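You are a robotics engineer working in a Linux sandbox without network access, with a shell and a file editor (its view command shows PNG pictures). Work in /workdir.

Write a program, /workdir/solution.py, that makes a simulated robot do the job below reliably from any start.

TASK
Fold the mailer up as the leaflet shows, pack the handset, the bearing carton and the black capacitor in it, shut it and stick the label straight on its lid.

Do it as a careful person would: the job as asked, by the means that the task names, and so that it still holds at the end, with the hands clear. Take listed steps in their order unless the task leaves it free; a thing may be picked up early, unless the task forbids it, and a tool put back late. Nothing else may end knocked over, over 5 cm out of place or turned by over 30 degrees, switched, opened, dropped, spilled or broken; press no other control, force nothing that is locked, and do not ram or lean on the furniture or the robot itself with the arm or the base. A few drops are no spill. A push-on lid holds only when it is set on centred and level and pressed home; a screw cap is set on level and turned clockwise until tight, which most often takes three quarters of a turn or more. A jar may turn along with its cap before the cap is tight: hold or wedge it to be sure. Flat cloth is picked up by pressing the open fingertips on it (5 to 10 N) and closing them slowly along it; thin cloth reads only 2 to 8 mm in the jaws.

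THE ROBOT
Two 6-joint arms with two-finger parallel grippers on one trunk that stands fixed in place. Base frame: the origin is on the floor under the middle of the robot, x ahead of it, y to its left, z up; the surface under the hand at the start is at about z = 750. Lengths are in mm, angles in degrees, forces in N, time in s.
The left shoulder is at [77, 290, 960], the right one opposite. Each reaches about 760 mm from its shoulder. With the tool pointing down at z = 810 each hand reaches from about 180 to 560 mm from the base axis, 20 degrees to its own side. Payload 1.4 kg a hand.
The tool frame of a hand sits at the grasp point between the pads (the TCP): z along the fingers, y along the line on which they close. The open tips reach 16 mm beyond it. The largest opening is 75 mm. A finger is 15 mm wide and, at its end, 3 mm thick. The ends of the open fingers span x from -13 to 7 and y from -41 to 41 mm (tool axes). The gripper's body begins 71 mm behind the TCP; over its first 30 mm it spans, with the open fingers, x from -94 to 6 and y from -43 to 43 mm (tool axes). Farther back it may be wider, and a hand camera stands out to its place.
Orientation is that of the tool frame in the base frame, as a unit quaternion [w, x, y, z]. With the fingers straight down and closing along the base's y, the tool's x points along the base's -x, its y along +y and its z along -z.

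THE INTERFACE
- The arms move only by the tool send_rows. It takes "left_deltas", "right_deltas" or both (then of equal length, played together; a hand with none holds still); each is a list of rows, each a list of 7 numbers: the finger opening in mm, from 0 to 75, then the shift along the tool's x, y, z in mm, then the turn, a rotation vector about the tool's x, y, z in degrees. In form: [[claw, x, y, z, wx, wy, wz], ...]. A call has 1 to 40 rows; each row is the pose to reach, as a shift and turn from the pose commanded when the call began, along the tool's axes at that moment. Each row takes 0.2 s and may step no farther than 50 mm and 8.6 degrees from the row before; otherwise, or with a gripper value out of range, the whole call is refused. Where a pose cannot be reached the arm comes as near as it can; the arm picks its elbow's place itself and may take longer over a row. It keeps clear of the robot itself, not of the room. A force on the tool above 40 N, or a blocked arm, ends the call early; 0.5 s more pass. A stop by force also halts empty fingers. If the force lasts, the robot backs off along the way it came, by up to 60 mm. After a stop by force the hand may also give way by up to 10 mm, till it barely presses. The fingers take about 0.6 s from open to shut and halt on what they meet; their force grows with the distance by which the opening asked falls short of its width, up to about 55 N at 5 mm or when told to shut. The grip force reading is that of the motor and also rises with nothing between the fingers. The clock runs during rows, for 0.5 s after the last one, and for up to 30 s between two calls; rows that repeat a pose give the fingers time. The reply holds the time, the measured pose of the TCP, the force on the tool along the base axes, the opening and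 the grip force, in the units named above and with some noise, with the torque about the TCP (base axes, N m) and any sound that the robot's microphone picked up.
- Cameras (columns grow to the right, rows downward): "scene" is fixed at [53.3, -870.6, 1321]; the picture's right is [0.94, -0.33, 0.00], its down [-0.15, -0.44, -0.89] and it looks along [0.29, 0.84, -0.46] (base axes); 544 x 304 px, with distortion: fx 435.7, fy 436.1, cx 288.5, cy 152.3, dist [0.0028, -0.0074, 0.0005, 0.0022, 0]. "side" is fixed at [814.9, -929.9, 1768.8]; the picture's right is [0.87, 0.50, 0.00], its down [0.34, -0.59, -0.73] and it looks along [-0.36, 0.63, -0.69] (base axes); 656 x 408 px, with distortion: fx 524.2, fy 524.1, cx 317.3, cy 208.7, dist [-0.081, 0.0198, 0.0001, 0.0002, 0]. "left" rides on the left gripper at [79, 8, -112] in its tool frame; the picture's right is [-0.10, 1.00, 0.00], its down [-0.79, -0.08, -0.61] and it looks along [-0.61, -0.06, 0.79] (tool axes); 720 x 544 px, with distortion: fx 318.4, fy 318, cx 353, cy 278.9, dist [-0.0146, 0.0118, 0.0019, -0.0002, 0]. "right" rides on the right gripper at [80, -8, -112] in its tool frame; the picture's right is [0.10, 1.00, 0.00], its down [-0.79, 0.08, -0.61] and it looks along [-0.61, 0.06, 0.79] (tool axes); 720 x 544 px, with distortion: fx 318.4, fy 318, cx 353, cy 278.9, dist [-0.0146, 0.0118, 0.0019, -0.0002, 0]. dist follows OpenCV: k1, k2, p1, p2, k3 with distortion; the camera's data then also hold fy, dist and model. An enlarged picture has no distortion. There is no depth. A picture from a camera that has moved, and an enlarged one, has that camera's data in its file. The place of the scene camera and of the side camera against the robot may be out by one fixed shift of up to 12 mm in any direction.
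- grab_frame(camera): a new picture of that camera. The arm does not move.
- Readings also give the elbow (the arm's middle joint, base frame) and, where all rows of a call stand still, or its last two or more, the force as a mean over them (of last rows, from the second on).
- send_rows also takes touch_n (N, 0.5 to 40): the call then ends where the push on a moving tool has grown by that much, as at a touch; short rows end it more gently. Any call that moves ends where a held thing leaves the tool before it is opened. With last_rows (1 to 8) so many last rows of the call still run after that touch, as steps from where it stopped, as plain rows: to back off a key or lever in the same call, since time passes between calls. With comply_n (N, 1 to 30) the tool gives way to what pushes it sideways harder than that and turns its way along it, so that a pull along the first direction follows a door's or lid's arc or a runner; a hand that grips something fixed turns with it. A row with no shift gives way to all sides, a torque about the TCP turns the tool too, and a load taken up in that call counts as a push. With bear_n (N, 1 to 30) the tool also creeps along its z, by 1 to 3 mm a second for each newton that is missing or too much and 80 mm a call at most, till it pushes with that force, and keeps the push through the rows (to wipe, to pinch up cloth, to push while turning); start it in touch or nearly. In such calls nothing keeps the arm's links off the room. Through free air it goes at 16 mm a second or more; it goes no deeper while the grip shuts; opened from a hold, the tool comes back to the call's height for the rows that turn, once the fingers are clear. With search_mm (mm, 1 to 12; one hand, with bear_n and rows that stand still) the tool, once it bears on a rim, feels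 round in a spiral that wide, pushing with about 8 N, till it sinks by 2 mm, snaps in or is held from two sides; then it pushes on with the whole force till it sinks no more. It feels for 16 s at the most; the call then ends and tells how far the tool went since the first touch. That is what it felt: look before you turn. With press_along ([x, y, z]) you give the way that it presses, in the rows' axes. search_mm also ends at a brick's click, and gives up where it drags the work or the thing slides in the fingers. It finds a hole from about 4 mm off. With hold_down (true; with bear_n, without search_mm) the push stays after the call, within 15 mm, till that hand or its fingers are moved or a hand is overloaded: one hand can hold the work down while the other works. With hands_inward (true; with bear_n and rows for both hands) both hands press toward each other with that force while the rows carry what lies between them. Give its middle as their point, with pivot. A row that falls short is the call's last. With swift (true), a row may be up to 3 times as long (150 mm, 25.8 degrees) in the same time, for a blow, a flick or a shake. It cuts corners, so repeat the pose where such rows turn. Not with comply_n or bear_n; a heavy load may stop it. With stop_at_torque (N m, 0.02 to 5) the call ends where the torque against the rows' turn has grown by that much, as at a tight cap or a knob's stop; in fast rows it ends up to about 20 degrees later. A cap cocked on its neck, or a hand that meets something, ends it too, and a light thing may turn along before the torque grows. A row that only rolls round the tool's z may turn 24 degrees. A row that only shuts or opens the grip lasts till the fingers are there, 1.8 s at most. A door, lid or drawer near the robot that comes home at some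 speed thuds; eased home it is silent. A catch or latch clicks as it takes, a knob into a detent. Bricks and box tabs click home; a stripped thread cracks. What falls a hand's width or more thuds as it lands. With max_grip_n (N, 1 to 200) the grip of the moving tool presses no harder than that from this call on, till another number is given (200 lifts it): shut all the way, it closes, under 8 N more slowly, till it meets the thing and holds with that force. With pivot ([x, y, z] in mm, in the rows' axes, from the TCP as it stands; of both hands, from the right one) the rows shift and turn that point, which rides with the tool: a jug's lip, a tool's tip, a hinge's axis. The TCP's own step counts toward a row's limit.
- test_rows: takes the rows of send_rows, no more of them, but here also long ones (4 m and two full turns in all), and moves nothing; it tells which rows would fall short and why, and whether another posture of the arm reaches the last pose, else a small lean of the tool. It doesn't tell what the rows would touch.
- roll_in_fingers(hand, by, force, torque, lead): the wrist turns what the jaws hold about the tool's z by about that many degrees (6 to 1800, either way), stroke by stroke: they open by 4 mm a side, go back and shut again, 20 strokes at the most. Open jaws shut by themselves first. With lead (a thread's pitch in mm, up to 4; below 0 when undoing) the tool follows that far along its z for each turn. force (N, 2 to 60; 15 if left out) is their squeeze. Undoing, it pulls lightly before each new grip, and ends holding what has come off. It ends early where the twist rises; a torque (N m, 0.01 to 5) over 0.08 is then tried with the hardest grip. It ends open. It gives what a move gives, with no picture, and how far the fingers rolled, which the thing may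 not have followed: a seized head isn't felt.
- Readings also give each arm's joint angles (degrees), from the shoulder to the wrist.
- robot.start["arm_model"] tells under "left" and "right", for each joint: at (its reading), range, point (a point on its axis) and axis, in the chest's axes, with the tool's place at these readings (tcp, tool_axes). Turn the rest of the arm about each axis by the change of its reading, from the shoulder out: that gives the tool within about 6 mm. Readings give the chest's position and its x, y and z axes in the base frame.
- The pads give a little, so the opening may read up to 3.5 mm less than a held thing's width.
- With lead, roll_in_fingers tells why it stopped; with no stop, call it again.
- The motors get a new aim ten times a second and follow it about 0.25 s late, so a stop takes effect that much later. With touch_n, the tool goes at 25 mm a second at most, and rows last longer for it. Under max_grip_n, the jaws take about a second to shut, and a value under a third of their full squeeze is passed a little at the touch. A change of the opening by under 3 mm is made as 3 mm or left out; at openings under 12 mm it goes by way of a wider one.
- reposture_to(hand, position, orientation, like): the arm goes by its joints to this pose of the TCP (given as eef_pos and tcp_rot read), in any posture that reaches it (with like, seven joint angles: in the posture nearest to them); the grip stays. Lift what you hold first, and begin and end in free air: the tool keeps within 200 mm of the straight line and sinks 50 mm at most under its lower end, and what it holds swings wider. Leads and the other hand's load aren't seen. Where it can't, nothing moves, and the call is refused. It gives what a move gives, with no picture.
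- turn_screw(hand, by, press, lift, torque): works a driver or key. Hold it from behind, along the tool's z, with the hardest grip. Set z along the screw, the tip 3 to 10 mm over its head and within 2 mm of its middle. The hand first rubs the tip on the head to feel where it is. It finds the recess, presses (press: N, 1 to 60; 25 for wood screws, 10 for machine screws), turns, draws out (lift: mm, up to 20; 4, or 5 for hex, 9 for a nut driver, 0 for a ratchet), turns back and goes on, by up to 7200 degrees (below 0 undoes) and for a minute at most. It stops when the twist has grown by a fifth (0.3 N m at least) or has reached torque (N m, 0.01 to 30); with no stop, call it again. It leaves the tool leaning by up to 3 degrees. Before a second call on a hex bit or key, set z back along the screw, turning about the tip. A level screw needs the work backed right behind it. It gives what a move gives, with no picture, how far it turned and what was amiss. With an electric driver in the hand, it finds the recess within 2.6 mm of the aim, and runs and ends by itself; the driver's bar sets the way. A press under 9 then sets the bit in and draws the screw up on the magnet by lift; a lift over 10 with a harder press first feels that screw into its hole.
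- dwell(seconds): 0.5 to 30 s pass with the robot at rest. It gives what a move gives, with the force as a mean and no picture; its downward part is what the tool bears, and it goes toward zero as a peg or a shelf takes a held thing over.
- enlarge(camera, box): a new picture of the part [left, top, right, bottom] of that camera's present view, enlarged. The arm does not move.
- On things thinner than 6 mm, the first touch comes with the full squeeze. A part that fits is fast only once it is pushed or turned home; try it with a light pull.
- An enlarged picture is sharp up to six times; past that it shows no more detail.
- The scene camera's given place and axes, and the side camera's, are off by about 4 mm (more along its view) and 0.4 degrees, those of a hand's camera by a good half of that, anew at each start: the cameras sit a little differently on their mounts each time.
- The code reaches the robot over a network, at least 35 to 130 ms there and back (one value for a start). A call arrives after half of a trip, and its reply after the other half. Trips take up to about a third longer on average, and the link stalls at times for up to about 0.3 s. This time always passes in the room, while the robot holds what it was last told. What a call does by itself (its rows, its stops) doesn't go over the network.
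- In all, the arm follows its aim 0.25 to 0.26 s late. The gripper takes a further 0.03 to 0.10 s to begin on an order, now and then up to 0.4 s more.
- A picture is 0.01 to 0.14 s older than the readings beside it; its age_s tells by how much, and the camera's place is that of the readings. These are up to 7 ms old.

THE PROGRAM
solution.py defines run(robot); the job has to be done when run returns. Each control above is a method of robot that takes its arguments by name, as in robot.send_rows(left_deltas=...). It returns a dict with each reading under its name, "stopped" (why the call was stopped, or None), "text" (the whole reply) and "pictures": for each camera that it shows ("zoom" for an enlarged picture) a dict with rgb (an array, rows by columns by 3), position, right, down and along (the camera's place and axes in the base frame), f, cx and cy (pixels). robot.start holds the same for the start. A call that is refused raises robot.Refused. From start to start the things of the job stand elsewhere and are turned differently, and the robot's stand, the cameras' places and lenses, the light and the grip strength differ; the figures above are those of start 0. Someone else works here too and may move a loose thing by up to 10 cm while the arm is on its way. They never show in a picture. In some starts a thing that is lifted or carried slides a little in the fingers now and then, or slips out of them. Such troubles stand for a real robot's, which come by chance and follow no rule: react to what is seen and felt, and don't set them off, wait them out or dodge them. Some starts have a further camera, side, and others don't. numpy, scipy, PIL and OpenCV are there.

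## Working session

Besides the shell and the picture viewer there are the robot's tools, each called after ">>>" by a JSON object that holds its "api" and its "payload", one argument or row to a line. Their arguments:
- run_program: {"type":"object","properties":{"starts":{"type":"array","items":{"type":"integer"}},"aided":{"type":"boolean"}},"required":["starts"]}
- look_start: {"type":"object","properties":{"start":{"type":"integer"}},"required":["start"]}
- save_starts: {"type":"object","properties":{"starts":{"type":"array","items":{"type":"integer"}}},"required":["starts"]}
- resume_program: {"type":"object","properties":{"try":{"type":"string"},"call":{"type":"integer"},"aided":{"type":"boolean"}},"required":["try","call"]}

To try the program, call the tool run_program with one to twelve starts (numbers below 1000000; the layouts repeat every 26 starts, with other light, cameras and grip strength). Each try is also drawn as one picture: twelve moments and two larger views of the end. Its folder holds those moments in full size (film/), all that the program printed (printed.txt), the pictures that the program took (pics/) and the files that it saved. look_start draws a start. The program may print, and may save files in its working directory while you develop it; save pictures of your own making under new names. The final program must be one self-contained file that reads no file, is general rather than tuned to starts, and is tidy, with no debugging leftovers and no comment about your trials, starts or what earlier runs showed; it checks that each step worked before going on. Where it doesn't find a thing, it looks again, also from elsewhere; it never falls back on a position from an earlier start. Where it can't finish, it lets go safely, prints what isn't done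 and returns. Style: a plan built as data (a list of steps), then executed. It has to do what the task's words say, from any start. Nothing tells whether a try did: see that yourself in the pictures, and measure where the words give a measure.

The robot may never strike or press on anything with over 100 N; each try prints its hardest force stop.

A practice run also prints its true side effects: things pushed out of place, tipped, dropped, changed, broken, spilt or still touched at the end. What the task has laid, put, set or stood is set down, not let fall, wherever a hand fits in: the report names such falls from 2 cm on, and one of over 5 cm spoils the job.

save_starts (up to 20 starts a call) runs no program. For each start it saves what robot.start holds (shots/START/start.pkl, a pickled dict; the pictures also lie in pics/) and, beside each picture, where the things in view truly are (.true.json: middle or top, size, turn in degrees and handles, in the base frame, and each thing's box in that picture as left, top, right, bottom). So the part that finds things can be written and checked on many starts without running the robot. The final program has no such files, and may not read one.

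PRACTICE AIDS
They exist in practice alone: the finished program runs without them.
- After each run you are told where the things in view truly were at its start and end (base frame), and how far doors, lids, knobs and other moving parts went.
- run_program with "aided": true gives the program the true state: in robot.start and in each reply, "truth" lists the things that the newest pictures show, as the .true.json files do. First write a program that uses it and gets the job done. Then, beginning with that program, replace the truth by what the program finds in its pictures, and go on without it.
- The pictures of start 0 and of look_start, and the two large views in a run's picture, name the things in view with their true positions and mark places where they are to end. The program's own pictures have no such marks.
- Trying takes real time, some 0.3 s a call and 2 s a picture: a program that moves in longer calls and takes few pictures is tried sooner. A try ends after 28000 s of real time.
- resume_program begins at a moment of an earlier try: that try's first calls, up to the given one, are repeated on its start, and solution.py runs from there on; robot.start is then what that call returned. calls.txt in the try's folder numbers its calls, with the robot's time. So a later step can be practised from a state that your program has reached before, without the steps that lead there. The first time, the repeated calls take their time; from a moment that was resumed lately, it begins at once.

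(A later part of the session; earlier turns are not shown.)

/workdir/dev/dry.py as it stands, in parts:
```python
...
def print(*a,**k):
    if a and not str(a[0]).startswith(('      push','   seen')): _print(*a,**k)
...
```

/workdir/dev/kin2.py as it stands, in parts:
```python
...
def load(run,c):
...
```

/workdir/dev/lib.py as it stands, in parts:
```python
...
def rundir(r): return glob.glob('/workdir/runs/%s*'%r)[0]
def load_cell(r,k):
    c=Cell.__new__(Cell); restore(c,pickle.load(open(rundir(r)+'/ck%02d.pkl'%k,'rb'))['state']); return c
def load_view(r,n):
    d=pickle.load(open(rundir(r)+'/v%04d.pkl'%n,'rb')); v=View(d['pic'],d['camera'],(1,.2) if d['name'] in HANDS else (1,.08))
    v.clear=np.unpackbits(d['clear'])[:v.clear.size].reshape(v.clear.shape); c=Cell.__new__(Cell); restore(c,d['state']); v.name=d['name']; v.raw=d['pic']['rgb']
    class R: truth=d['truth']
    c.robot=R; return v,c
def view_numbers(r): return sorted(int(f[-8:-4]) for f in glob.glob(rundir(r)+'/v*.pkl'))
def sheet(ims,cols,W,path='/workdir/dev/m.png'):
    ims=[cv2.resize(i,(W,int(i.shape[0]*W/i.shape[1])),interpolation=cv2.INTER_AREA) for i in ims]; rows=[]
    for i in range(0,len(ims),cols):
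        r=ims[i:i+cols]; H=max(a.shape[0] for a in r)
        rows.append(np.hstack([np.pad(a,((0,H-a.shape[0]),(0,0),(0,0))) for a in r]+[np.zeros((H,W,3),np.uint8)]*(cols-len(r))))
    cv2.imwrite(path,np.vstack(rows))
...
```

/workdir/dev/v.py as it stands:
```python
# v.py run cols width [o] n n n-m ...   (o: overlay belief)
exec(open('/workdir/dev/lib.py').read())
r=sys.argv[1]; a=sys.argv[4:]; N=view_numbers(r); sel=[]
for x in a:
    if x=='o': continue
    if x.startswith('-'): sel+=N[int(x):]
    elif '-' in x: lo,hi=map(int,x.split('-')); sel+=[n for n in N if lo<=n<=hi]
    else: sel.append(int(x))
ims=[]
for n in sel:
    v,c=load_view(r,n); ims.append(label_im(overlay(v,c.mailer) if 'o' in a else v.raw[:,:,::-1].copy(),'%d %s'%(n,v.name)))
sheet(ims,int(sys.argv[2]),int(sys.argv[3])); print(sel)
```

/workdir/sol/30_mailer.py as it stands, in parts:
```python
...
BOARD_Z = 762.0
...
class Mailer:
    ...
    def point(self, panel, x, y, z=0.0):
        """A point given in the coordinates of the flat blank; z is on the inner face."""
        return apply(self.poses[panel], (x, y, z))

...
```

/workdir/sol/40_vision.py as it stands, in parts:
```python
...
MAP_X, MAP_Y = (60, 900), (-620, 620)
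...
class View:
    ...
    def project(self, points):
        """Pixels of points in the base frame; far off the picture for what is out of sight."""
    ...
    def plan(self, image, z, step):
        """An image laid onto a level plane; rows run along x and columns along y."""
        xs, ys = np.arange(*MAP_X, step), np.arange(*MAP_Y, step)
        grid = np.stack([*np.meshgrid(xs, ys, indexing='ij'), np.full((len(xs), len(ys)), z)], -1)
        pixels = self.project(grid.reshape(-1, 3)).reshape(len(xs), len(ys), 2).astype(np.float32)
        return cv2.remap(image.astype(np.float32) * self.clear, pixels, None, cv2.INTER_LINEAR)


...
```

```bash
cd /workdir && cat sol/86_label.py sol/90_plan.py dev/harness.py
```

```text
# ---------------------------------------------------------------------------- the label

LABEL_ON_LID = (173.5, -19)
LABEL_BEND = np.array([-LABEL / 6, 0, 0])      # the label bends up here, about where it leaves its feeder
LABEL_TAIL = LABEL / 2 - LABEL_BEND[0]
LABEL_PRESS = 7
PEEL = ((15, 8), (20, 16), (20, 24), (15, 34), (5, 48), (0, 85))      # curl and lift


def label_place(cell):
    """Where the label is to lie, turned as on its feeder."""
    return pose(cell.mailer.point('lid', *LABEL_ON_LID, -CARD / 2), rz(cell.mailer.yaw()))


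def corner_grip(pitch, flip, heading, x=-33, y=-35):
    """The tool on the label's near right corner, which is bent up by a pitch, in the label's frame."""
    return about(LABEL_BEND, ry(pitch)) @ at((x, y, 0), rz(heading) @ [[0, 0, 1], [flip, 0, 0], [0, flip, 0]])


def peeling(label, curl, lift):
    """The frame of the pinched corner, curled up toward the label's middle and lifted."""
    return label @ pose((lift / 4, lift / 8, lift)) @ about((0, -LABEL / 6, 0), rx(-curl))


def laying(place, slope):
    """The label's frame while its far edge is on its place and the rest still slopes."""
    return place @ pose((LABEL_TAIL * (1 - np.cos(np.radians(slope))), 0, LABEL_TAIL * np.sin(np.radians(slope))))


def label_outline(place, slope, pitch, sag):
    """The corners of a label that is being laid; its left side sags."""
    points = []
    for y, less in ((-LABEL / 2, 0), (LABEL / 2, sag)):
        bend = laying(place, slope - less)
        points += [apply(place, (LABEL / 2, y, 0)), apply(bend, LABEL_BEND + (0, y, 0)),
                   apply(bend @ about(LABEL_BEND, ry(pitch)), (-LABEL / 2, y, 0))]
    return np.array(points)


def plan_labelling(cell):
    """The grip that serves both to peel the label and to lay it."""
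    grips = list(product((34, 40, 48, 56), (1, -1), range(0, 76, 15)))
    place = label_place(cell)
    frames = [pose(shift) @ cell.label for shift in ((-30, 0, -12), (0, 0, -10), ZERO)]
    frames += [peeling(cell.label, *stage) for stage in ((30, 8), *PEEL[1::2])] + [raised(laying(place, 55), 14), place]
    scenes = [cell.obstacles('right', without=('other hand', 'label'))] * len(frames)
    poses = cell.choose('right', grips, lambda grip, k: frames[k] @ corner_grip(*grip), scenes, [30] * 3 + [0] * (len(frames) - 4) + [10],
                        penalties=np.array([abs(pitch - 40) / 4 + abs(heading - 30) / 10 for pitch, _, heading in grips]))
    return min(grips, key=lambda grip: gap(place @ corner_grip(*grip), poses[-1])[1])


def peel_label(cell):
    """Pinch the label's overhanging corner and peel it off the feeder; where it holds, the corner is curled more."""
    find_label(cell)
    chosen = plan_labelling(cell)
    place, grip = label_place(cell), corner_grip(*chosen)
    over = [pose((0, 30, height)) @ place @ grip for height in (0, 60, 120)]
    cell.travel('left', cell.vantage('left', place[:3, 3] + 25 * UP, 290, cell.mailer.yaw() - 100, 32, beside=swept_by(cell, 'right', over)))
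    cell.travel('right', pose((-30, 0, -12)) @ cell.label @ grip, 30)
    cell.settle('right', 2, 1)
    cell.glide('right', [raised(cell.label @ grip, -10), cell.label @ grip], speed=40)
    cell.grip('right', 0, PINCH_FORCE, 1.0)
    for curl, lift in PEEL:
        for more in (0, 15, -25, 15):
            insist(cell, 'right', peeling(cell.label, curl + more, lift) @ grip, ZERO, 30 + lift / 3)
            tipinfo(cell, 'right')
            if cell.miss('right')[2] < 11:
                break
        else:
            raise Trouble('the label does not come off')
    cell.label_grip = chosen
    cell.look(['left'], {'lid': 2}, (8, 8, 0.3, 0.2, 0.2, 3))


def label_offset(cell, hand, slope, pitch):
    """How far from its place the label's far edge lies on the lid, as a shift and turn in the label's frame."""
    place, views = label_place(cell), [cell.view(hand)]
    offset = lambda p: pose((p[0], p[1], 0), rz(p[2]))
    match = lambda p: match_solid(views, 'white', label_outline(place @ offset(p), slope, pitch, p[3] * (slope > 0)))
    guess = max(product(range(-15, 16, 5), range(-15, 16, 5), range(-18, 19, 6), (0,)), key=match)
    found, value = climb(lambda p: match(p) - 0.0004 * p[3] ** 2, guess, (3, 3, 3, 3), 5)
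    print('   label', found, value)
    if value < 0.4:
        raise Trouble('the label is not on the lid')
    return offset(found)


def lay_label(cell):
    """Set the label's far edge on the lid, slide it to its place by sight and let the rest down."""
    if cell.label_grip is None:
        return
    grip, pitch = corner_grip(*cell.label_grip), cell.label_grip[0]
    place = label_place(cell) @ pose((-4, 0, 0))
    insist(cell, 'right', raised(laying(place, 55), 20) @ grip, ZERO, 90)
    cell.settle('right')
    for slope in (55, 40, 28):
        insist(cell, 'right', laying(place, slope) @ grip, None, 40)
    for _ in range(4):
        insist(cell, 'right', laying(place, 18) @ grip, None, 30)
        cell.settle('right')
        offset = label_offset(cell, 'left', 18, pitch)
        place = place @ inv(offset)
        report(cell)
        if np.less(gap(offset, np.eye(4)), (1.5, 1)).all():
            break
    insist(cell, 'right', laying(place, 0) @ grip, None, 25, wait=0.4)


def press_spots(cell, spots, last_force=0):
    """Press the label on at these spots with the left fingertips; with a last force they stay on the last one."""
    points = apply(label_place(cell), np.c_[spots, np.zeros(len(spots))])
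    rotations = leaning(cell, (0, 15, 30, 42))
    poses = cell.choose('left', rotations, lambda R, k: standing(points[k], R), [cell.obstacles('left')] * len(points),
                        penalties=np.array([10 * (1 + R[2, 2]) for R in rotations]), forces=-LABEL_PRESS * UP)
    cell.travel('left', raised(poses[0], 30), 0)
    for T in poses:
        cell.glide('left', [raised(T, 16), raised(T, 3)], ZERO, 70)
        cell.glide('left', [T, T], [ZERO, -(last_force if last_force and T is poses[-1] else LABEL_PRESS) * UP], 40, wait=0.2)
        tipinfo(cell, 'left')
        if T is not poses[-1] or not last_force:
            lift_off(cell, 'left', 16)


def stick_label(cell):
    """Press the label's far part on and hold it down while the fingers come off its glue."""
    if cell.label_grip is not None:
        press_spots(cell, [(33, 0), (33, 33), (33, -33), (0, 33), (0, 0), (2, -24)], 12)
        cell.grip('right', 10)
        insist(cell, 'right', backed(cell.arms['right'].target(), 48), ZERO, 25)
        cell.label_grip = None
        snap(cell, 'released', ('side',))
        lift_off(cell, 'left', 16)


def smooth_label(cell):
    """Press the label's near part on, and see that it lies on the lid."""
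    watch(cell, 'right')
    press_spots(cell, [(-33, 0), (-33, -33), (-33, 33)])
    watch(cell, 'left')
    cell.look(HANDS, {'lid': 4})
    label_offset(cell, 'left', 0, 0)
    cell.labelled = True
# ---------------------------------------------------------------------------- the plan

Stage = namedtuple('Stage', 'job done creases steps')      # creases: those that a mishap in this stage may leave anywhere


def bent(*limits):
    """The check that creases, each followed by its least angle, are folded."""
    return lambda cell: all(cell.mailer.angles[crease] > least for crease, least in zip(limits[::2], limits[1::2]))


def side_stage(side, before, after):
    holder = OTHER[side]
    parts = [f'{side} {part}' for part in ('outer', 'top', 'inner', 'back ear', 'front ear')]
    return Stage(f'fold the {side} ears in and roll the {side} wall over them', lambda cell: rolled_in(cell, side), ['back', *parts],
                 [(hold_box, holder), *before, (fold_ear, side, 'back'), (fold_ear, side, 'front'), *after,
                  (roll_side, side), (release_box, holder)])


def packing_stage(name):
    return Stage(f'pack the {name}', lambda cell: packed(cell, name) and not still_to_slide(cell, name), [],
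                 [(park, 'right'), (put_in, name), (slide_over, name)])


PLAN = [
    Stage('find the mailer, the items and the label', lambda cell: cell.label is not None, None,
          [(find_mailer,), (calibrate_arms,), (survey,)]),
    Stage('clear the space', lambda cell: not in_the_way(cell), [], [(clear_space,)]),
    Stage('lift the lid off the board', bent('back', 15), ['front', 'back', 'left wing'],
          [(slide_to_edge,), (tip_blank,), (take_wing,), (bend_front_wall,), (carry_blank,), (bend_back_wall,)]),
    Stage('fold the back wall up', bent('back', UPRIGHT), ['back', 'lid', 'left wing'], [(raise_back_wall,)]),
    Stage('fold the front wall up', bent('front', UPRIGHT), ['front'], [(raise_front_wall,)]),
    side_stage('left', [], [(square_back_wall, 'left')]),
    side_stage('right', [(shift_box,)], []),
    *map(packing_stage, PLACES),
    Stage('fold the tuck and the right wing in', bent('tuck', FLAPS['tuck'][2], 'right wing', FLAPS['right wing'][2]),
          ['lid', 'tuck', 'right wing'],
          [(look_at_box,), (hold_lid, 'left', 'left wing'), (fold_flap, 'right', 'tuck'), (fold_flap, 'right', 'right wing'),
           (release_lid, 'left')]),
    Stage('fold the left wing in', bent('left wing', FLAPS['left wing'][2]), ['lid', 'tuck', 'left wing'],
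          [(hold_lid, 'right', 'tuck'), (fold_flap, 'left', 'left wing'), (release_lid, 'right')]),
    Stage('shut the lid', bent('lid', SHUT - 4), ['lid', 'tuck'], [(shut_lid,), (press_lid,)]),
    Stage('peel the label off its feeder', lambda cell: cell.label_grip is not None, [], [(peel_label,)]),
    Stage('stick the label on the lid', lambda cell: cell.labelled, [], [(lay_label,), (stick_label,), (smooth_label,)]),
    Stage('leave the lid shut', bent('lid', SHUT - 4), ['lid'], [(shut_lid,), (press_lid,)]),
]


# ---------------------------------------------------------------------------- carrying it out

ATTEMPTS = 4


def free_hand(cell, hand):
    """Stop pressing, let go and draw back."""
    arm = cell.arms[hand]
    insist(cell, hand, arm.tool(), ZERO, 60)
    if arm.tip()[2] < BOARD_Z + 100 or cell.touches(hand):
        cell.grip(hand, min(75, arm.width + 14))
        for distance in (70, 35):
            with suppress(Trouble):
                return insist(cell, hand, backed(arm.target(), distance), ZERO, 60)


def recover(cell, creases):
    """After a mishap: free the hands, but for one that holds the label, and see how the mailer lies now."""
    hands = [hand for hand in HANDS if hand == 'left' or cell.label_grip is None]
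    for hand in hands:
        free_hand(cell, hand)
    if creases is None:
        return
    cell.mailer = Mailer(lying(*cell.mailer.floor[:2, 3], cell.mailer.yaw()), cell.mailer.angles)
    for height in (30, 110):
        with suppress(Trouble):
            for hand in hands:
                watch(cell, hand, height)
            cell.look(hands, dict.fromkeys(creases, 22), (30, 30, 0.3, 0.2, 0.2, 12))
            return cell.look(hands, dict.fromkeys(creases, 5))
    raise Trouble('the mailer is not to be seen')


def perform(cell, action, *arguments):
    action(cell, *arguments)


def carry_out(cell, stage):
    """Take a stage's steps and check its result; after a mishap, look again and try anew."""
    for _ in range(ATTEMPTS):
        try:
            for step in stage.steps:
                perform(cell, *step)
            if stage.done(cell):
                return True
            raise Trouble('the result is not as it should be')
        except (Trouble, cell.robot.Refused) as trouble:
            print(f'Trying to {stage.job}: {trouble}')
        with suppress(Trouble, cell.robot.Refused):
            recover(cell, stage.creases)
            if stage.done(cell):
                return True
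    return False


def run(robot):
    cell = Cell(robot)
    for number, stage in enumerate(PLAN):
        if not carry_out(cell, stage):
            print('Not done: ' + '; '.join(later.job for later in PLAN[number:]) + '.')
            break
    else:
        print('The mailer is folded, packed, shut and labelled.')
    for hand, action in product(HANDS, (free_hand, park)):
        with suppress(Trouble, robot.Refused):
            action(cell, hand)


# ======== dev harness
final_run=run
import pickle, time, traceback, glob, os
np.set_printoptions(precision=1, suppress=True, linewidth=220)
class Spy:
    def __init__(s, robot, n=0):
        s._r=robot; s.start=robot.start; s.Refused=robot.Refused; s.n=n; s.truth=robot.start.get('truth'); s.clock=0; s.pic=None; s.log=[]
    def __getattr__(s, name):
        f=getattr(s._r,name)
        def call(**k):
            r=f(**k); s.n+=1
            if r.get('truth') is not None: s.truth=r['truth']
            s.clock=r.get('clock',s.clock)
            for t in r.get('truth') or []:
                if t['name'] in ('mailer','label',*ITEMS):
                    p=np.array(t['centre']); o=s.__dict__.setdefault('last',{}).get(t['name'],p); s.last[t['name']]=p
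                    if np.linalg.norm(p-o)>12: print('   MOVED',s.n,t['name'],o,'->',p,'yaw',t['yaw'],'tilt',t['tilt'])
            if r.get('pictures'): s.pic=list(r['pictures'].values())[0]
            for key in r:
                if 'sound' in key or 'heard' in key: print('   SOUND',s.n,key,r[key])
            if name=='send_rows':
                t=r['text'].split('clock')[0].strip()
                if t or r['stopped']: print('   TEXT',s.n,r['stopped'],t[:400])
                for l in r['text'].split('\n'):
                    if 'out of reach' in l or 'leant' in l: print('   REACH',s.n,l[:220])
                s.log.append((s.n,{a:b for a,b in r.items() if a not in('pictures',)}))
            return r
        return call
def state_of(cell):
    d=dict(cell.__dict__); d.pop('robot'); d['arms']={h:dict(a.__dict__) for h,a in cell.arms.items()}
    d['mailer']=None if cell.mailer is None else (cell.mailer.floor,cell.mailer.angles); return d
def restore(cell,d):
    d=dict(d); arms={}; d.setdefault('clicks',0); d.setdefault('labelled',False); d.setdefault('label_grip',None)
    for h,a in d['arms'].items(): arms[h]=Arm(h); arms[h].__dict__.update(a)
    d['arms']=arms; d['mailer']=d['mailer'] and Mailer(*d['mailer']); cell.__dict__.update(d)
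TNAME={'front wall':'front','back wall':'back','lid':'lid','tuck flap':'tuck'}
def true_state(cell):
    fl=None; ang={}
    for t in cell.robot.truth or []:
        n=t['name']
        if n=='mailer': fl=(np.array(t['centre']),t['yaw']+90,t['tilt'])
        elif n.startswith('mailer ') and 'now' in t:
            k=n[7:]; k=TNAME.get(k,k).replace(' outer wall',' outer').replace(' inner wall',' inner').replace(' wall top',' top').replace(' lid wing',' wing'); ang[k]=t['now']
    return fl,ang
def short(n): return ''.join(w[0] for w in n.split()).upper() if ' ' in n else n
def report(cell,tag=''):
    m=cell.mailer; fl,ang=true_state(cell); s='   [%d t%.0f %s]'%(cell.robot.n,cell.robot.clock,tag)
    if m is not None:
        s+=' M %s yaw %.1f'%(m.floor[:3,3],m.yaw())
        if fl is not None:
            W=getattr(cell,'to_world',np.eye(4)); s+=' (true %s %.0f tilt %s)'%(apply(W,fl[0]),wrap(fl[1]+yaw_of(W)),fl[2])
        s+=' '+' '.join('%s %.0f/%s'%(short(n),m.angles.get(n,-999),'%.0f'%ang[n] if n in ang else '?') for n in list(CREASES)+[k for k in ang if k not in CREASES] if (abs(m.angles.get(n,9))>2.5 or abs(ang.get(n,0))>2.5) and not (m.angles['left inner']>45 and m.angles['right inner']>45 and not cell.items.get('handset',np.eye(4))[2,3]<762.5 and n.split()[-1] in ('ear','outer','top','inner')))
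    print(s)
def tipinfo(cell,h,tag=''):
    a=cell.arms[h]; print('   [%d %s] %s tip(m) %s miss %s F %s w %.1f'%(cell.robot.n,tag,h[0],apply(inv(cell.mailer.floor),a.tip()),cell.miss(h),a.force,a.width))
_view=Cell.view
def spy_view(cell,camera,*a):
    v=_view(cell,camera,*a)
    if isinstance(cell.robot,Spy):
        st=state_of(cell); st.pop('fixed')
        pickle.dump(dict(pic=cell.robot.pic,camera=v.camera,clear=np.packbits(v.clear),name=camera,state=st,truth=cell.robot.truth),open('v%04d.pkl'%cell.robot.n,'wb'))
    return v
Cell.view=spy_view
def snap(cell,tag='',cams=('scene','side')):
    if not cams: cell.robot.grab_frame(camera='scene')
    for c in cams:
        if c in HANDS or c in cell.fixed: cell.view(c)
    report(cell,tag)
def run(robot):
    global PLAN, recover, ATTEMPTS
    k0=0; flat=[(i,st) for i,S in enumerate(PLAN) for st in S.steps]; ATTEMPTS=TRIES
    if RESUME:
        run_,k0=RESUME; ck=pickle.load(open(glob.glob('/workdir/runs/%s_*/ck%02d.pkl'%(run_,k0))[0],'rb'))
        cell=Cell.__new__(Cell); restore(cell,ck['state']); cell.robot=Spy(robot,ck['n'])
    else: cell=Cell(Spy(robot))
    class Stop(BaseException): pass
    skip=[k0]
    def wrapped(k,action):
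        def go(cell,*args):
            if k<skip[0]: return
            skip[0]=0
            if not os.path.exists('ck%02d.pkl'%k): pickle.dump(dict(state=state_of(cell),n=cell.robot.n),open('ck%02d.pkl'%k,'wb'))
            if k==STOP: raise Stop
            t=time.time(); c=time.process_time(); n=cell.robot.n; print('== %d %s %s (call %d)'%(k,action.__name__,' '.join(args),cell.robot.n))
            try: action(cell,*args)
            except Exception as e:
                print('FAILED',repr(e),[f.name+':'+str(f.lineno) for f in traceback.extract_tb(e.__traceback__)][1:])
                for h in HANDS: cell.mailer and tipinfo(cell,h)
                try: snap(cell,'fail',('scene','side','left','right'))
                except Exception as e2: print(repr(e2))
                raise
            finally: pickle.dump(cell.robot.log,open('log.pkl','wb'))
            if action is calibrate_arms:
                fl,_=true_state(cell)
                if fl is not None: cell.to_world=cell.mailer.floor@inv(lying(fl[0][0],fl[0][1],fl[1]))
            if cell.robot.n>n and action is not park: report(cell,'real %.0f cpu %.0f'%(time.time()-t,time.process_time()-c))
        return go
    PLAN=[S._replace(steps=[(wrapped(k,st[0]),*st[1:]) for k,(j,st) in enumerate(flat) if j==i]) for i,S in enumerate(PLAN) if i>=flat[k0][0]]
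    _recover=recover
    def recover(cell,creases):
        try: _recover(cell,creases)
        except Exception as e:
            print('RECOVERY FAILED',repr(e),[f.name+':'+str(f.lineno) for f in traceback.extract_tb(e.__traceback__)][1:]); raise
        finally: report(cell,'recovered')
    globals()['Cell']=lambda r:cell
    try: final_run(cell.robot)
    except Stop: pass
    snap(cell,'end',('side',))
    T={t['name']:t for t in cell.robot.truth or []}
    if 'label' in T and 'mailer lid' in T and hasattr(cell,'to_world'):
        t=T['label']; y=T['mailer']['yaw']+90 if 'mailer' in T else cell.mailer.yaw()-yaw_of(cell.to_world)
        print('   label-lid',rz(-y)@(np.subtract(t['centre'],T['mailer lid']['centre'])),'yaw %.0f'%wrap(t['yaw']+90-y,90),'tilt',t['tilt'])
```

```bash
cd /workdir && cat dev/dry.py | head -80; grep -n -A22 "== 8 carry" runs/076_start2/printed.txt | cut -c1-220; grep -h -A9 "== 9 bend" runs/076_start{3,22}/printed.txt | cut -c1-200; ls runs/076_start2 | grep -E "v02[6-9]|v03"
```

```text
# dry.py first_step last_step layouts...   kinematic dry run without physics or pictures
exec(open('/workdir/dev/lib.py').read())
class Fake:
    Refused=KeyError
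    n=0; clock=0; truth=None
    def __init__(s,st): s.start=st; s.T={h:rpose(st,h) for h in HANDS}; s.w={h:75 for h in HANDS}
    def reply(s):
        r={'stopped':None,'text':'','heard':'click'}
        for h in HANDS:
            q=Rotation.from_matrix(s.T[h][:3,:3]).as_quat(); r[h+'_eef_pos']=s.T[h][:3,3]; r[h+'_tcp_rot']=q[[3,0,1,2]]; r[h+'_gripper_width']=s.w[h]; r[h+'_ft_force']=[0,0,0]
        return r
    def test_rows(s,**k): return {'text':'every row'}
    def dwell(s,seconds): s.clock+=seconds; return s.reply()
    def send_rows(s,**k):
        s.n+=1
        for h in HANDS:
            if h+'_deltas' in k:
                rows=k[h+'_deltas']; P=[np.eye(4)]+[pose(d[1:4],turn(d[4:7])) for d in rows]
                g=np.array([gap(a,b) for a,b in zip(P,P[1:])]); assert (g.max(0)<(50,8.6)).all(),g
                s.T[h]=s.T[h]@P[-1]; s.w[h]=rows[-1][0]; n=len(rows)
        s.clock+=.2*n+.7
        return s.reply()
def fake_cell(s):
    T=things(s); c=Cell(Fake(start(s))); M=T['mailer']; c.mailer=Mailer(lying(*M['centre'][:2],M['yaw']+90)); L=T['label']['centre']
    c.label=pose(L); c.edge=L[0]-178.; c.unseen=np.zeros((0,3))
    c.items={n:pose((*T[n]['centre'][:2],BOARD_Z),rz(T[n]['yaw']+(90 if n=='handset' else 0))) for n in ITEMS}
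    for h in ('right','left'): park(c,h)
    return c
Cell.look=lambda s,cams,ad=None,floor_doubt=None,**k:{n:0 for n in ad or {}}
snap=tipinfo=report=lab=lambda *a,**k:0
Cell.view=lambda s,c:None
match_solid=lambda *a:1
spot_item=spot_label=lambda *a,**k:True
label_offset=lambda *a:np.eye(4)
_lib=look_into_box
def look_into_box(c,n):
    import inspect
    if inspect.stack()[1].function=='slide_over': c.items[n]=c.mailer.floor@pose((PLACES[n][0],PLACES[n][2],.8))
    _lib(c,n)
_aside=set_aside
def set_aside(c,n,*a):
    p=c.items[n][:2,3]; _aside(c,n,*a); print('    aside',n,bool(a),p,c.items[n][:2,3],round(yaw_of(c.items[n])))
_print=print
def print(*a,**k):
    if a and not str(a[0]).startswith(('      push','   seen')): _print(*a,**k)
_grip=Cell.grip
def grip(s,hand,opening,force=200,wait=0.6):
    w=_grip(s,hand,opening,force,wait)
    if force==ITEM_GRIP: return ITEMS[min(s.items,key=lambda n:np.linalg.norm(s.items[n][:3,3]-s.arms[hand].tip()))][0][1]-1
    return max(w,1.5)
Cell.grip=grip
_note=Cell.note
def note(s,r):
    _note(s,r)
    for a in s.arms.values():
        if getattr(a,'goal',None) is not None: a.joints=a.goal
    return r
Cell.note=note
Cell.miss=lambda s,h:np.zeros(3)
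def describe(T,M=None):
    z=T[:3,2]; lean=np.degrees(np.arccos(-z[2])); hd=np.degrees(np.arctan2(z[1],z[0])) if lean>1 else 0
    return 'h%.0f l%.0f s%.0f'%(hd,lean,yaw_of(pose(rotation=aim(hd,lean,0).T@T[:3,:3]))*-1)
_choose=Cell.choose; SHOTS=[]
def choose(s,hand,options,place,scenes,opening=0,change=None,penalties=0.,forces=None,steady=2):
    k=dict(change=change,penalties=penalties,forces=forces,steady=steady)
    a=s.arms[hand]; O=np.broadcast_to(opening,len(scenes))
    try: P=_choose(s,hand,options,place,scenes,opening,**k)
    except Trouble:
        if VERBOSE:
            pen=np.broadcast_to(k.get('penalties',0.),(len(scenes),len(options)))
            for j,c in enumerate(scenes):
                Ts=[T for i,o in enumerate(options) if np.isfinite(pen[j,i]) for T in [place(o,j)] if T is not None]
                R=[(s.room(hand,q,c,O[j],True),joint_margin(q),T) for T in Ts for q in [a.readings_for(T)] if joint_margin(q)>3]; R.sort(key=lambda r:-r[0])
                print('      scene',j,'allowed',len(Ts),'reach',len(R),'room',sum(r[0]>3 for r in R),['%s r%.0f m%.0f'%(describe(r[2]),r[0],r[1]) for r in R[:4]])
        raise
    if VERBOSE:
        print('    ',hand[0],' | '.join('%s r%.0f m%.0f'%(describe(T),s.room(hand,a.readings_for(T),c,o,True),joint_margin(a.readings_for(T))) for T,c,o in zip(P,scenes,O)))
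    SHOTS.append([(hand,T,c,o) for T,c,o in zip(P,scenes,O)])
    return P
Cell.choose=choose
42:== 8 carry_blank  (call 267)
43-   MOVED 271 mailer [384.  62. 793.] -> [424.  48. 793.] yaw -88.0 tilt 25
44-   [276 t265 real 20 cpu 1] M [427.   49.1 794.2] yaw -0.1 (true [427.9  49.7 793. ] 2 tilt 25) front 30/? back -6/1 lid 7/2 LW 27/22 RO 0/3
45-== 9 bend_back_wall  (call 276)
46-   MOVED 282 mailer [423.  48. 792.] -> [431.  49. 763.] yaw -89.0 tilt 0
47-   [287 t289 swung] M [432.8  49.  762.8] yaw -0.1 (true [435.8  51.8 763. ] 1 tilt 0) front 30/30 back 64/60 lid 7/7 LW 27/23
48-   [287 ] l tip(m) [103.7 109.6 119.8] miss [-11.2  -3.    4.7] F [6.9 0.  5.6] w 1.6
49-   [287 ] r tip(m) [-24.5 -63.9   0.8] miss [4.4 3.9 4.5] F [-5.1 -5.2 17.3] w 0.0
50-   [287 t289 real 73 cpu 11] M [432.8  49.  762.8] yaw -0.1 (true [435.8  51.8 763. ] 1 tilt 0) front 30/30 back 64/60 lid 7/7 LW 27/23
51-== 10 raise_back_wall  (call 287)
52-   MOVED 289 mailer [432.  50. 763.] -> [412.  42. 763.] yaw -86.0 tilt 0
53-   [306 t318 regrasped] M [432.8  49.  762.8] yaw -0.1 (true [414.9  43.7 763. ] 4 tilt 0) front 30/30 back 64/23 lid 7/-1 LW 27/12
54-   [306 ] l tip(m) [ 91.2 105.6 113.5] miss [ 2.5 -0.4  5. ] F [-3.3  0.2 -0.3] w 0.0
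55-   [306 ] r tip(m) [-23.1 -64.7   0.5] miss [3.  4.6 4.8] F [-4.2 -2.1 14.6] w 0.0
56-   [309 t322 pin leaves] M [432.8  49.  762.8] yaw -0.1 (true [415.9  43.7 763. ] 4 tilt 0) front 30/30 back 125/23 lid 7/? LW 27/?
57-   [309 ] l tip(m) [-39.6 107.4  77.5] miss [17.5 -0.6 19.8] F [-0.6 -1.5 -1.7] w 0.0
58-   [309 ] r tip(m) [-23.1 -64.6   0.5] miss [3.  4.5 4.8] F [-5.2 -2.6 14.6] w 0.0
59-   [315 t328 unpinned] M [432.8  49.  762.8] yaw -0.1 (true [415.9  43.7 763. ] 4 tilt 0) front 30/30 back 153/? lid 7/? LW 27/?
60-   [320 t332 over] M [432.8  49.  762.8] yaw -0.1 (true [415.9  43.7 763. ] 4 tilt 0) front 30/30 back 153/? lid 7/? LW 27/?
61-   [320 ] l tip(m) [-64.9 109.9  40.7] miss [ 8.4 -3.5 14.3] F [0.5 1.3 1.2] w 0.0
62-   [333 t346 real 148 cpu 11] M [415.8  43.8 762.9] yaw 4.0 (true [415.9  43.7 763. ] 4 tilt 0) front 30/30 back 22/? LW 12/?
63-Trying to fold the back wall up: the result is not as it should be
64-   [349 t352 recovered] M [415.7  43.5 762.9] yaw 4.0 (true [415.9  43.7 763. ] 4 tilt 0) front 30/30 back 22/? LW 13/?
== 9 bend_back_wall  (call 152)
   MOVED 158 mailer [433.  -3. 789.] -> [437.  -3. 764.] yaw -90.0 tilt 1
   [163 t183 swung] M [428.9  -3.7 762.8] yaw -0.8 (true [427.5  -3.2 763. ] 1 tilt 0) front 25/26 back 64/63 lid 5/? LW 27/24
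   [163 ] l tip(m) [ 93.  111.4 127.1] miss [ 1.  -1.4 -0. ] F [ 1.8 -0.3 -0.5] w 1.5
   [163 ] r tip(m) [-26.  -60.7  -0.8] miss [6.  0.5 6.2] F [-2.3 -1.4 10.5] w 0.0
   [163 t183 real 70 cpu 12] M [428.9  -3.7 762.8] yaw -0.8 (true [427.5  -3.2 763. ] 1 tilt 0) front 25/26 back 64/63 lid 5/? LW 27/24
== 10 raise_back_wall  (call 163)
   [170 t190 regrasped] M [428.9  -3.7 762.8] yaw -0.8 (true [427.5  -3.2 763. ] 1 tilt 0) front 25/26 back 64/? lid 5/7 LW 27/8
   [170 ] l tip(m) [101.7 104.2 122.5] miss [ 0.2  1.5 -4.1] F [1.2 1.1 0.3] w 1.4
   [170 ] r tip(m) [-25.8 -60.7  -0.9] miss [5.8 0.5 6.3] F [-2.3 -1.4  9.7] w 0.0
--
== 9 bend_back_wall  (call 389)
   MOVED 395 mailer [439. -16. 792.] -> [442. -17. 767.] yaw -97.0 tilt 3
   [400 t363 swung] M [447.4 -17.8 762.8] yaw -9.2 (true [446.2 -16.6 764. ] -7 tilt 1) front 29/29 back 64/60 lid 4/8 LW 27/22
   [400 ] l tip(m) [ 98.  107.1 126.5] miss [ 0.5  0.  -0.3] F [ 4.8  0.  -3.6] w 1.4
   [400 ] r tip(m) [ -1.8 -70.4   1.8] miss [2.1 2.1 3.8] F [-0.1 -1.   9.5] w 0.0
   [400 t363 real 78 cpu 12] M [447.4 -17.8 762.8] yaw -9.2 (true [446.2 -16.6 764. ] -7 tilt 1) front 29/29 back 64/60 lid 4/8 LW 27/22
== 10 raise_back_wall  (call 400)
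   [407 t370 regrasped] M [447.4 -17.8 762.8] yaw -9.2 (true [446.2 -16.6 765. ] -7 tilt 1) front 29/29 back 64/57 lid 4/10 LW 27/18
   [407 ] l tip(m) [ 99.2 107.6 119.5] miss [-2.1 -2.2 -1.6] F [5.6 1.1 1.2] w 1.2
   [407 ] r tip(m) [ -1.8 -70.8   1.8] miss [2.1 2.4 3.7] F [-0.7 -0.8  9.3] w 0.0
v0274.pkl
v0275.pkl
v0276.pkl
v0287.pkl
v0306.pkl
v0309.pkl
v0314.pkl
v0315.pkl
v0318.pkl
v0319.pkl
v0320.pkl
v0330.pkl
v0331.pkl
v0332.pkl
v0333.pkl
v0342.pkl
v0343.pkl
v0344.pkl
v0345.pkl
v0346.pkl
v0347.pkl
v0348.pkl
v0349.pkl
v0350.pkl
v0351.pkl
v0352.pkl
v0353.pkl
v0362.pkl
v0363.pkl
v0364.pkl
v0365.pkl
v0366.pkl
v0367.pkl
v0368.pkl
v0369.pkl
v0378.pkl
```

```bash
cd /workdir && python3 dev/v.py 076_start2 2 560 o 287 306 && python3 - <<'E'
import pickle,numpy as np
L=pickle.load(open('runs/076_start2/log.pkl','rb'))
for n,r in L:
    if 276<n<308: print(n,r['clock'],r['left_eef_pos'],r['left_ft_force'],r['left_gripper_width'],r['right_eef_pos'],r['right_ft_force'],[ (t['name'],t['centre'],t.get('now')) for t in r.get('truth') or [] if t['name'] in('mailer','mailer back wall')])
E
tail -5 dev/dry.py; cat dev/lib.py | head -40; grep -n "" runs/076_start2/calls.txt | sed -n 283,308p | cut -c1-130
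```

```text
[287, 306]
278 281.6 [575.7, 165.8, 893.6] [1.0, 0.1, 0.7] 1.6 [397.7, -19.5, 812.8] [2.0, 1.0, -1.3] [('mailer', [423.0, 48.0, 793.0], None), ('mailer back wall', [502.0, 48.0, 829.0], 0.8)]
280 282.9 [575.7, 165.9, 893.5] [0.3, -0.6, 1.4] 1.6 [397.7, -20.2, 789.1] [0.2, 0.9, 2.1] [('mailer', [423.0, 48.0, 792.0], None), ('mailer back wall', [502.0, 48.0, 829.0], 0.8)]
282 285.2 [577.5, 168.1, 846.9] [0.8, 1.9, 0.4] 1.6 [398.1, -22.1, 769.1] [-5.6, -4.3, 10.8] [('mailer', [431.0, 49.0, 763.0], None), ('mailer back wall', [514.0, 50.0, 778.0], 29.1)]
284 286.7 [577.5, 168.2, 846.9] [0.5, -0.3, -0.5] 1.6 [396.5, -22.7, 767.1] [-7.7, -6.6, 19.1] [('mailer', [431.0, 49.0, 763.0], None), ('mailer back wall', [514.0, 50.0, 778.0], 29.4)]
286 289.4 [525.2, 167.9, 879.7] [6.9, 0.0, 5.6] 1.6 [396.9, -22.4, 766.8] [-5.1, -5.2, 17.3] [('mailer', [432.0, 50.0, 763.0], None), ('mailer back wall', [503.0, 51.0, 790.0], 59.7)]
289 300.9 [514.9, 166.6, 872.4] [1.0, 0.1, 3.6] 1.6 [403.4, -16.9, 797.8] [1.3, -0.6, 0.9] [('mailer', [412.0, 42.0, 763.0], None), ('mailer back wall', [487.0, 46.0, 787.0], 50.8)]
291 302.2 [514.8, 166.5, 872.3] [1.9, 0.5, 2.6] 1.6 [399.8, -19.9, 774.1] [0.2, -0.7, 2.2] [('mailer', [411.0, 41.0, 763.0], None), ('mailer back wall', [487.0, 46.0, 787.0], 50.7)]
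293 303.1 [514.8, 166.5, 872.3] [0.9, 0.1, 2.9] 1.6 [400.3, -20.0, 773.8] [-1.2, -1.1, 0.3] [('mailer', [411.0, 41.0, 763.0], None), ('mailer back wall', [487.0, 46.0, 787.0], 50.7)]
295 306.5 [514.7, 166.6, 872.1] [1.0, 0.7, 3.6] 1.6 [398.4, -23.5, 766.5] [-6.4, -4.0, 16.2] [('mailer', [411.0, 41.0, 763.0], None), ('mailer back wall', [487.0, 46.0, 787.0], 50.6)]
297 309.3 [516.4, 202.3, 912.9] [-0.5, 0.1, 1.1] 49.6 [398.2, -23.1, 766.4] [-5.1, -4.6, 15.6] [('mailer', [411.0, 41.0, 763.0], None), ('mailer back wall', [496.0, 47.0, 775.0], 22.7)]
299 310.8 [520.8, 164.0, 889.1] [-0.9, 1.5, 0.5] 49.6 [398.2, -23.0, 766.4] [-3.8, -3.8, 15.9] [('mailer', [411.0, 42.0, 763.0], None), ('mailer back wall', [496.0, 47.0, 775.0], 22.7)]
301 311.7 [520.2, 164.0, 884.8] [1.7, 0.5, 0.3] 49.6 [398.2, -23.0, 766.4] [-4.7, -3.4, 15.2] [('mailer', [411.0, 42.0, 763.0], None), ('mailer back wall', [496.0, 47.0, 775.0], 22.7)]
303 315.8 [518.2, 163.9, 882.2] [-3.0, -0.2, 0.3] 0.0 [398.1, -23.1, 766.4] [-4.2, -3.3, 15.4] [('mailer', [411.0, 42.0, 763.0], None), ('mailer back wall', [496.0, 47.0, 775.0], 22.7)]
305 317.9 [518.2, 163.9, 882.3] [-3.3, 0.2, -0.3] 0.0 [398.2, -23.1, 766.4] [-4.2, -2.1, 14.6] [('mailer', [411.0, 42.0, 763.0], None), ('mailer back wall', [496.0, 47.0, 775.0], 22.7)]
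        pickle.dump((state_of(c),c.robot.clock),open('/workdir/dev/st/%d_%d.pkl'%(s,k+1),'wb'))
    print(s,'ok t%.0f cpu %.0f'%(c.robot.clock,time.time()-t),c.mailer.floor[:3,3],round(c.mailer.yaw()),flush=True); return c
if __name__=='__main__':
    L=[int(a) for a in sys.argv[3:]] or range(26); VERBOSE=len(L)<4
    for s in L: dry(s,int(sys.argv[1]),int(sys.argv[2]))
import glob,pickle,json,sys,time
for f in sorted(glob.glob('/workdir/sol/*.py')): exec(compile(open(f).read(),f,'exec'))
np.set_printoptions(precision=2,suppress=True,linewidth=200)
def things(s):
    T={}
    for f in glob.glob(f'/workdir/shots/{s}/pics/*.true.json'):
        for t in json.load(open(f))['things']: T[t['name']]=t
    return T
def start(s): return pickle.load(open(f'/workdir/shots/{s}/start.pkl','rb'))
def rpose(r,h):
    w,x,y,z=r[h+'_tcp_rot']; return pose(r[h+'_eef_pos'],Rotation.from_quat([x,y,z,w]).as_matrix())
def overlay(v,m,path=None):
    im=(v.rgb[:,:,::-1]*(0.6+0.4*v.clear[...,None])).clip(0,255).astype(np.uint8).copy()
    pts,px,n,pan,bk=expected_edges(v,m)
    for u,b in zip(px,bk): cv2.circle(im,(int(round(u[0]*4)),int(round(u[1]*4))),4,(255,0,0) if b else (0,0,255),-1,8,2)
    if path: cv2.imwrite(path,im)
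    return im
exec(open('/workdir/dev/harness.py').read().split('def run(robot)')[0].replace('Cell.view=spy_view',''))
np.set_printoptions(precision=1,suppress=True,linewidth=200)
def rundir(r): return glob.glob('/workdir/runs/%s*'%r)[0]
def load_cell(r,k):
    c=Cell.__new__(Cell); restore(c,pickle.load(open(rundir(r)+'/ck%02d.pkl'%k,'rb'))['state']); return c
def load_view(r,n):
    d=pickle.load(open(rundir(r)+'/v%04d.pkl'%n,'rb')); v=View(d['pic'],d['camera'],(1,.2) if d['name'] in HANDS else (1,.08))
    v.clear=np.unpackbits(d['clear'])[:v.clear.size].reshape(v.clear.shape); c=Cell.__new__(Cell); restore(c,d['state']); v.name=d['name']; v.raw=d['pic']['rgb']
    class R: truth=d['truth']
    c.robot=R; return v,c
def view_numbers(r): return sorted(int(f[-8:-4]) for f in glob.glob(rundir(r)+'/v*.pkl'))
def sheet(ims,cols,W,path='/workdir/dev/m.png'):
    ims=[cv2.resize(i,(W,int(i.shape[0]*W/i.shape[1])),interpolation=cv2.INTER_AREA) for i in ims]; rows=[]
    for i in range(0,len(ims),cols):
        r=ims[i:i+cols]; H=max(a.shape[0] for a in r)
        rows.append(np.hstack([np.pad(a,((0,H-a.shape[0]),(0,0),(0,0))) for a in r]+[np.zeros((H,W,3),np.uint8)]*(cols-len(r))))
    cv2.imwrite(path,np.vstack(rows))
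def label_im(im,t):
    im=np.ascontiguousarray(im); cv2.putText(im,t,(4,24),0,.8,(0,0,255),2); return im
283:283 285.3 s test_rows
284:284 286.7 s send_rows
285:285 286.8 s test_rows
286:286 289.4 s send_rows
287:287 289.5 s enlarge
288:288 299.4 s test_rows
289:289 300.9 s send_rows
290:290 301.0 s test_rows
291:291 302.2 s send_rows
292:292 302.3 s test_rows
293:293 303.1 s send_rows
294:294 303.2 s test_rows
295:295 306.5 s send_rows
296:296 306.7 s test_rows
297:297 309.3 s send_rows
298:298 309.4 s test_rows
299:299 310.8 s send_rows
300:300 310.9 s test_rows
301:301 311.7 s send_rows
302:302 311.8 s test_rows
303:303 315.8 s send_rows
304:304 315.9 s test_rows
305:305 317.9 s send_rows
306:306 318.0 s enlarge
307:307 318.1 s test_rows
308:308 321.9 s send_rows
```

View /workdir/dev/m.png

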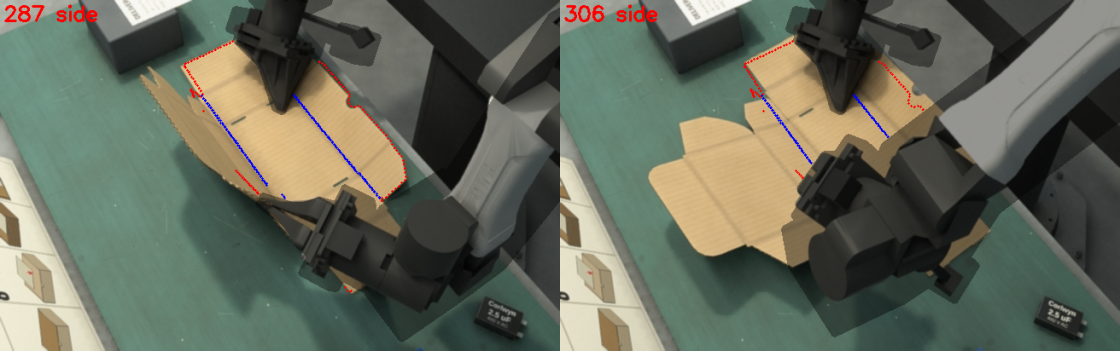

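```bash
cd /workdir && cat > dev/t1.py <<'E'
exec(open('/workdir/dev/lib.py').read())
ims=[]
for r,n in (('076_start3',846),('076_start3',861),('076_start3',894)):
    v,c=load_view(r,n); px=v.project(c.mailer.point('floor',0,0)[None])[0].astype(int)
    sl=np.s_[max(0,px[1]-110):px[1]+130,max(0,px[0]-170):px[0]+170]
    m=np.dstack([v.dark*255,v.thing*128,v.card*200]).astype(np.uint8)
    ims+= [v.raw[:,:,::-1][sl],m[sl]]
sheet(ims[0::2]+ims[1::2],3,380)
for r in ('076_start3','076_start12','076_start22','076_start2'):
    c=load_cell(r,3); ns=[n for n in view_numbers(r) if n<=pickle.load(open(rundir(r)+'/ck03.pkl','rb'))['n'] and n>pickle.load(open(rundir(r)+'/ck02.pkl','rb'))['n']]
    out=[]
    for n in ns:
        v,_=load_view(r,n)
        if v.name!='left': continue
        b=v.plan(v.board,BOARD_Z,3); cl=v.plan(v.clear,BOARD_Z,3)
        w=b.sum(0)*3; out.append((n,MAP_Y[0]+3*np.flatnonzero(w>60).max(),MAP_Y[0]+3*np.flatnonzero(cl.sum(0)*3>60).max()))
    print(r,c.label[:2,3],c.label[1,3]+320+450,out)
E
python3 dev/t1.py
```

```text
076_start3 [ 365.2 -360.8] 409.25 [(55, np.int64(397), np.int64(619)), (58, np.int64(400), np.int64(619)), (61, np.int64(397), np.int64(619))]
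076_start12 [ 414.8 -463.8] 306.25 [(55, np.int64(298), np.int64(619)), (58, np.int64(301), np.int64(619)), (61, np.int64(292), np.int64(619)), (64, np.int64(298), np.int64(619)), (67, np.int64(292), np.int64(547))]
076_start22 [ 529.8 -311.5] 458.5 [(55, np.int64(451), np.int64(619)), (58, np.int64(451), np.int64(619))]
076_start2 [ 481.5 -258.8] 511.25 [(57, np.int64(502), np.int64(619)), (60, np.int64(505), np.int64(619)), (63, np.int64(490), np.int64(496)), (66, np.int64(505), np.int64(619)), (69, np.int64(496), np.int64(496))]
```

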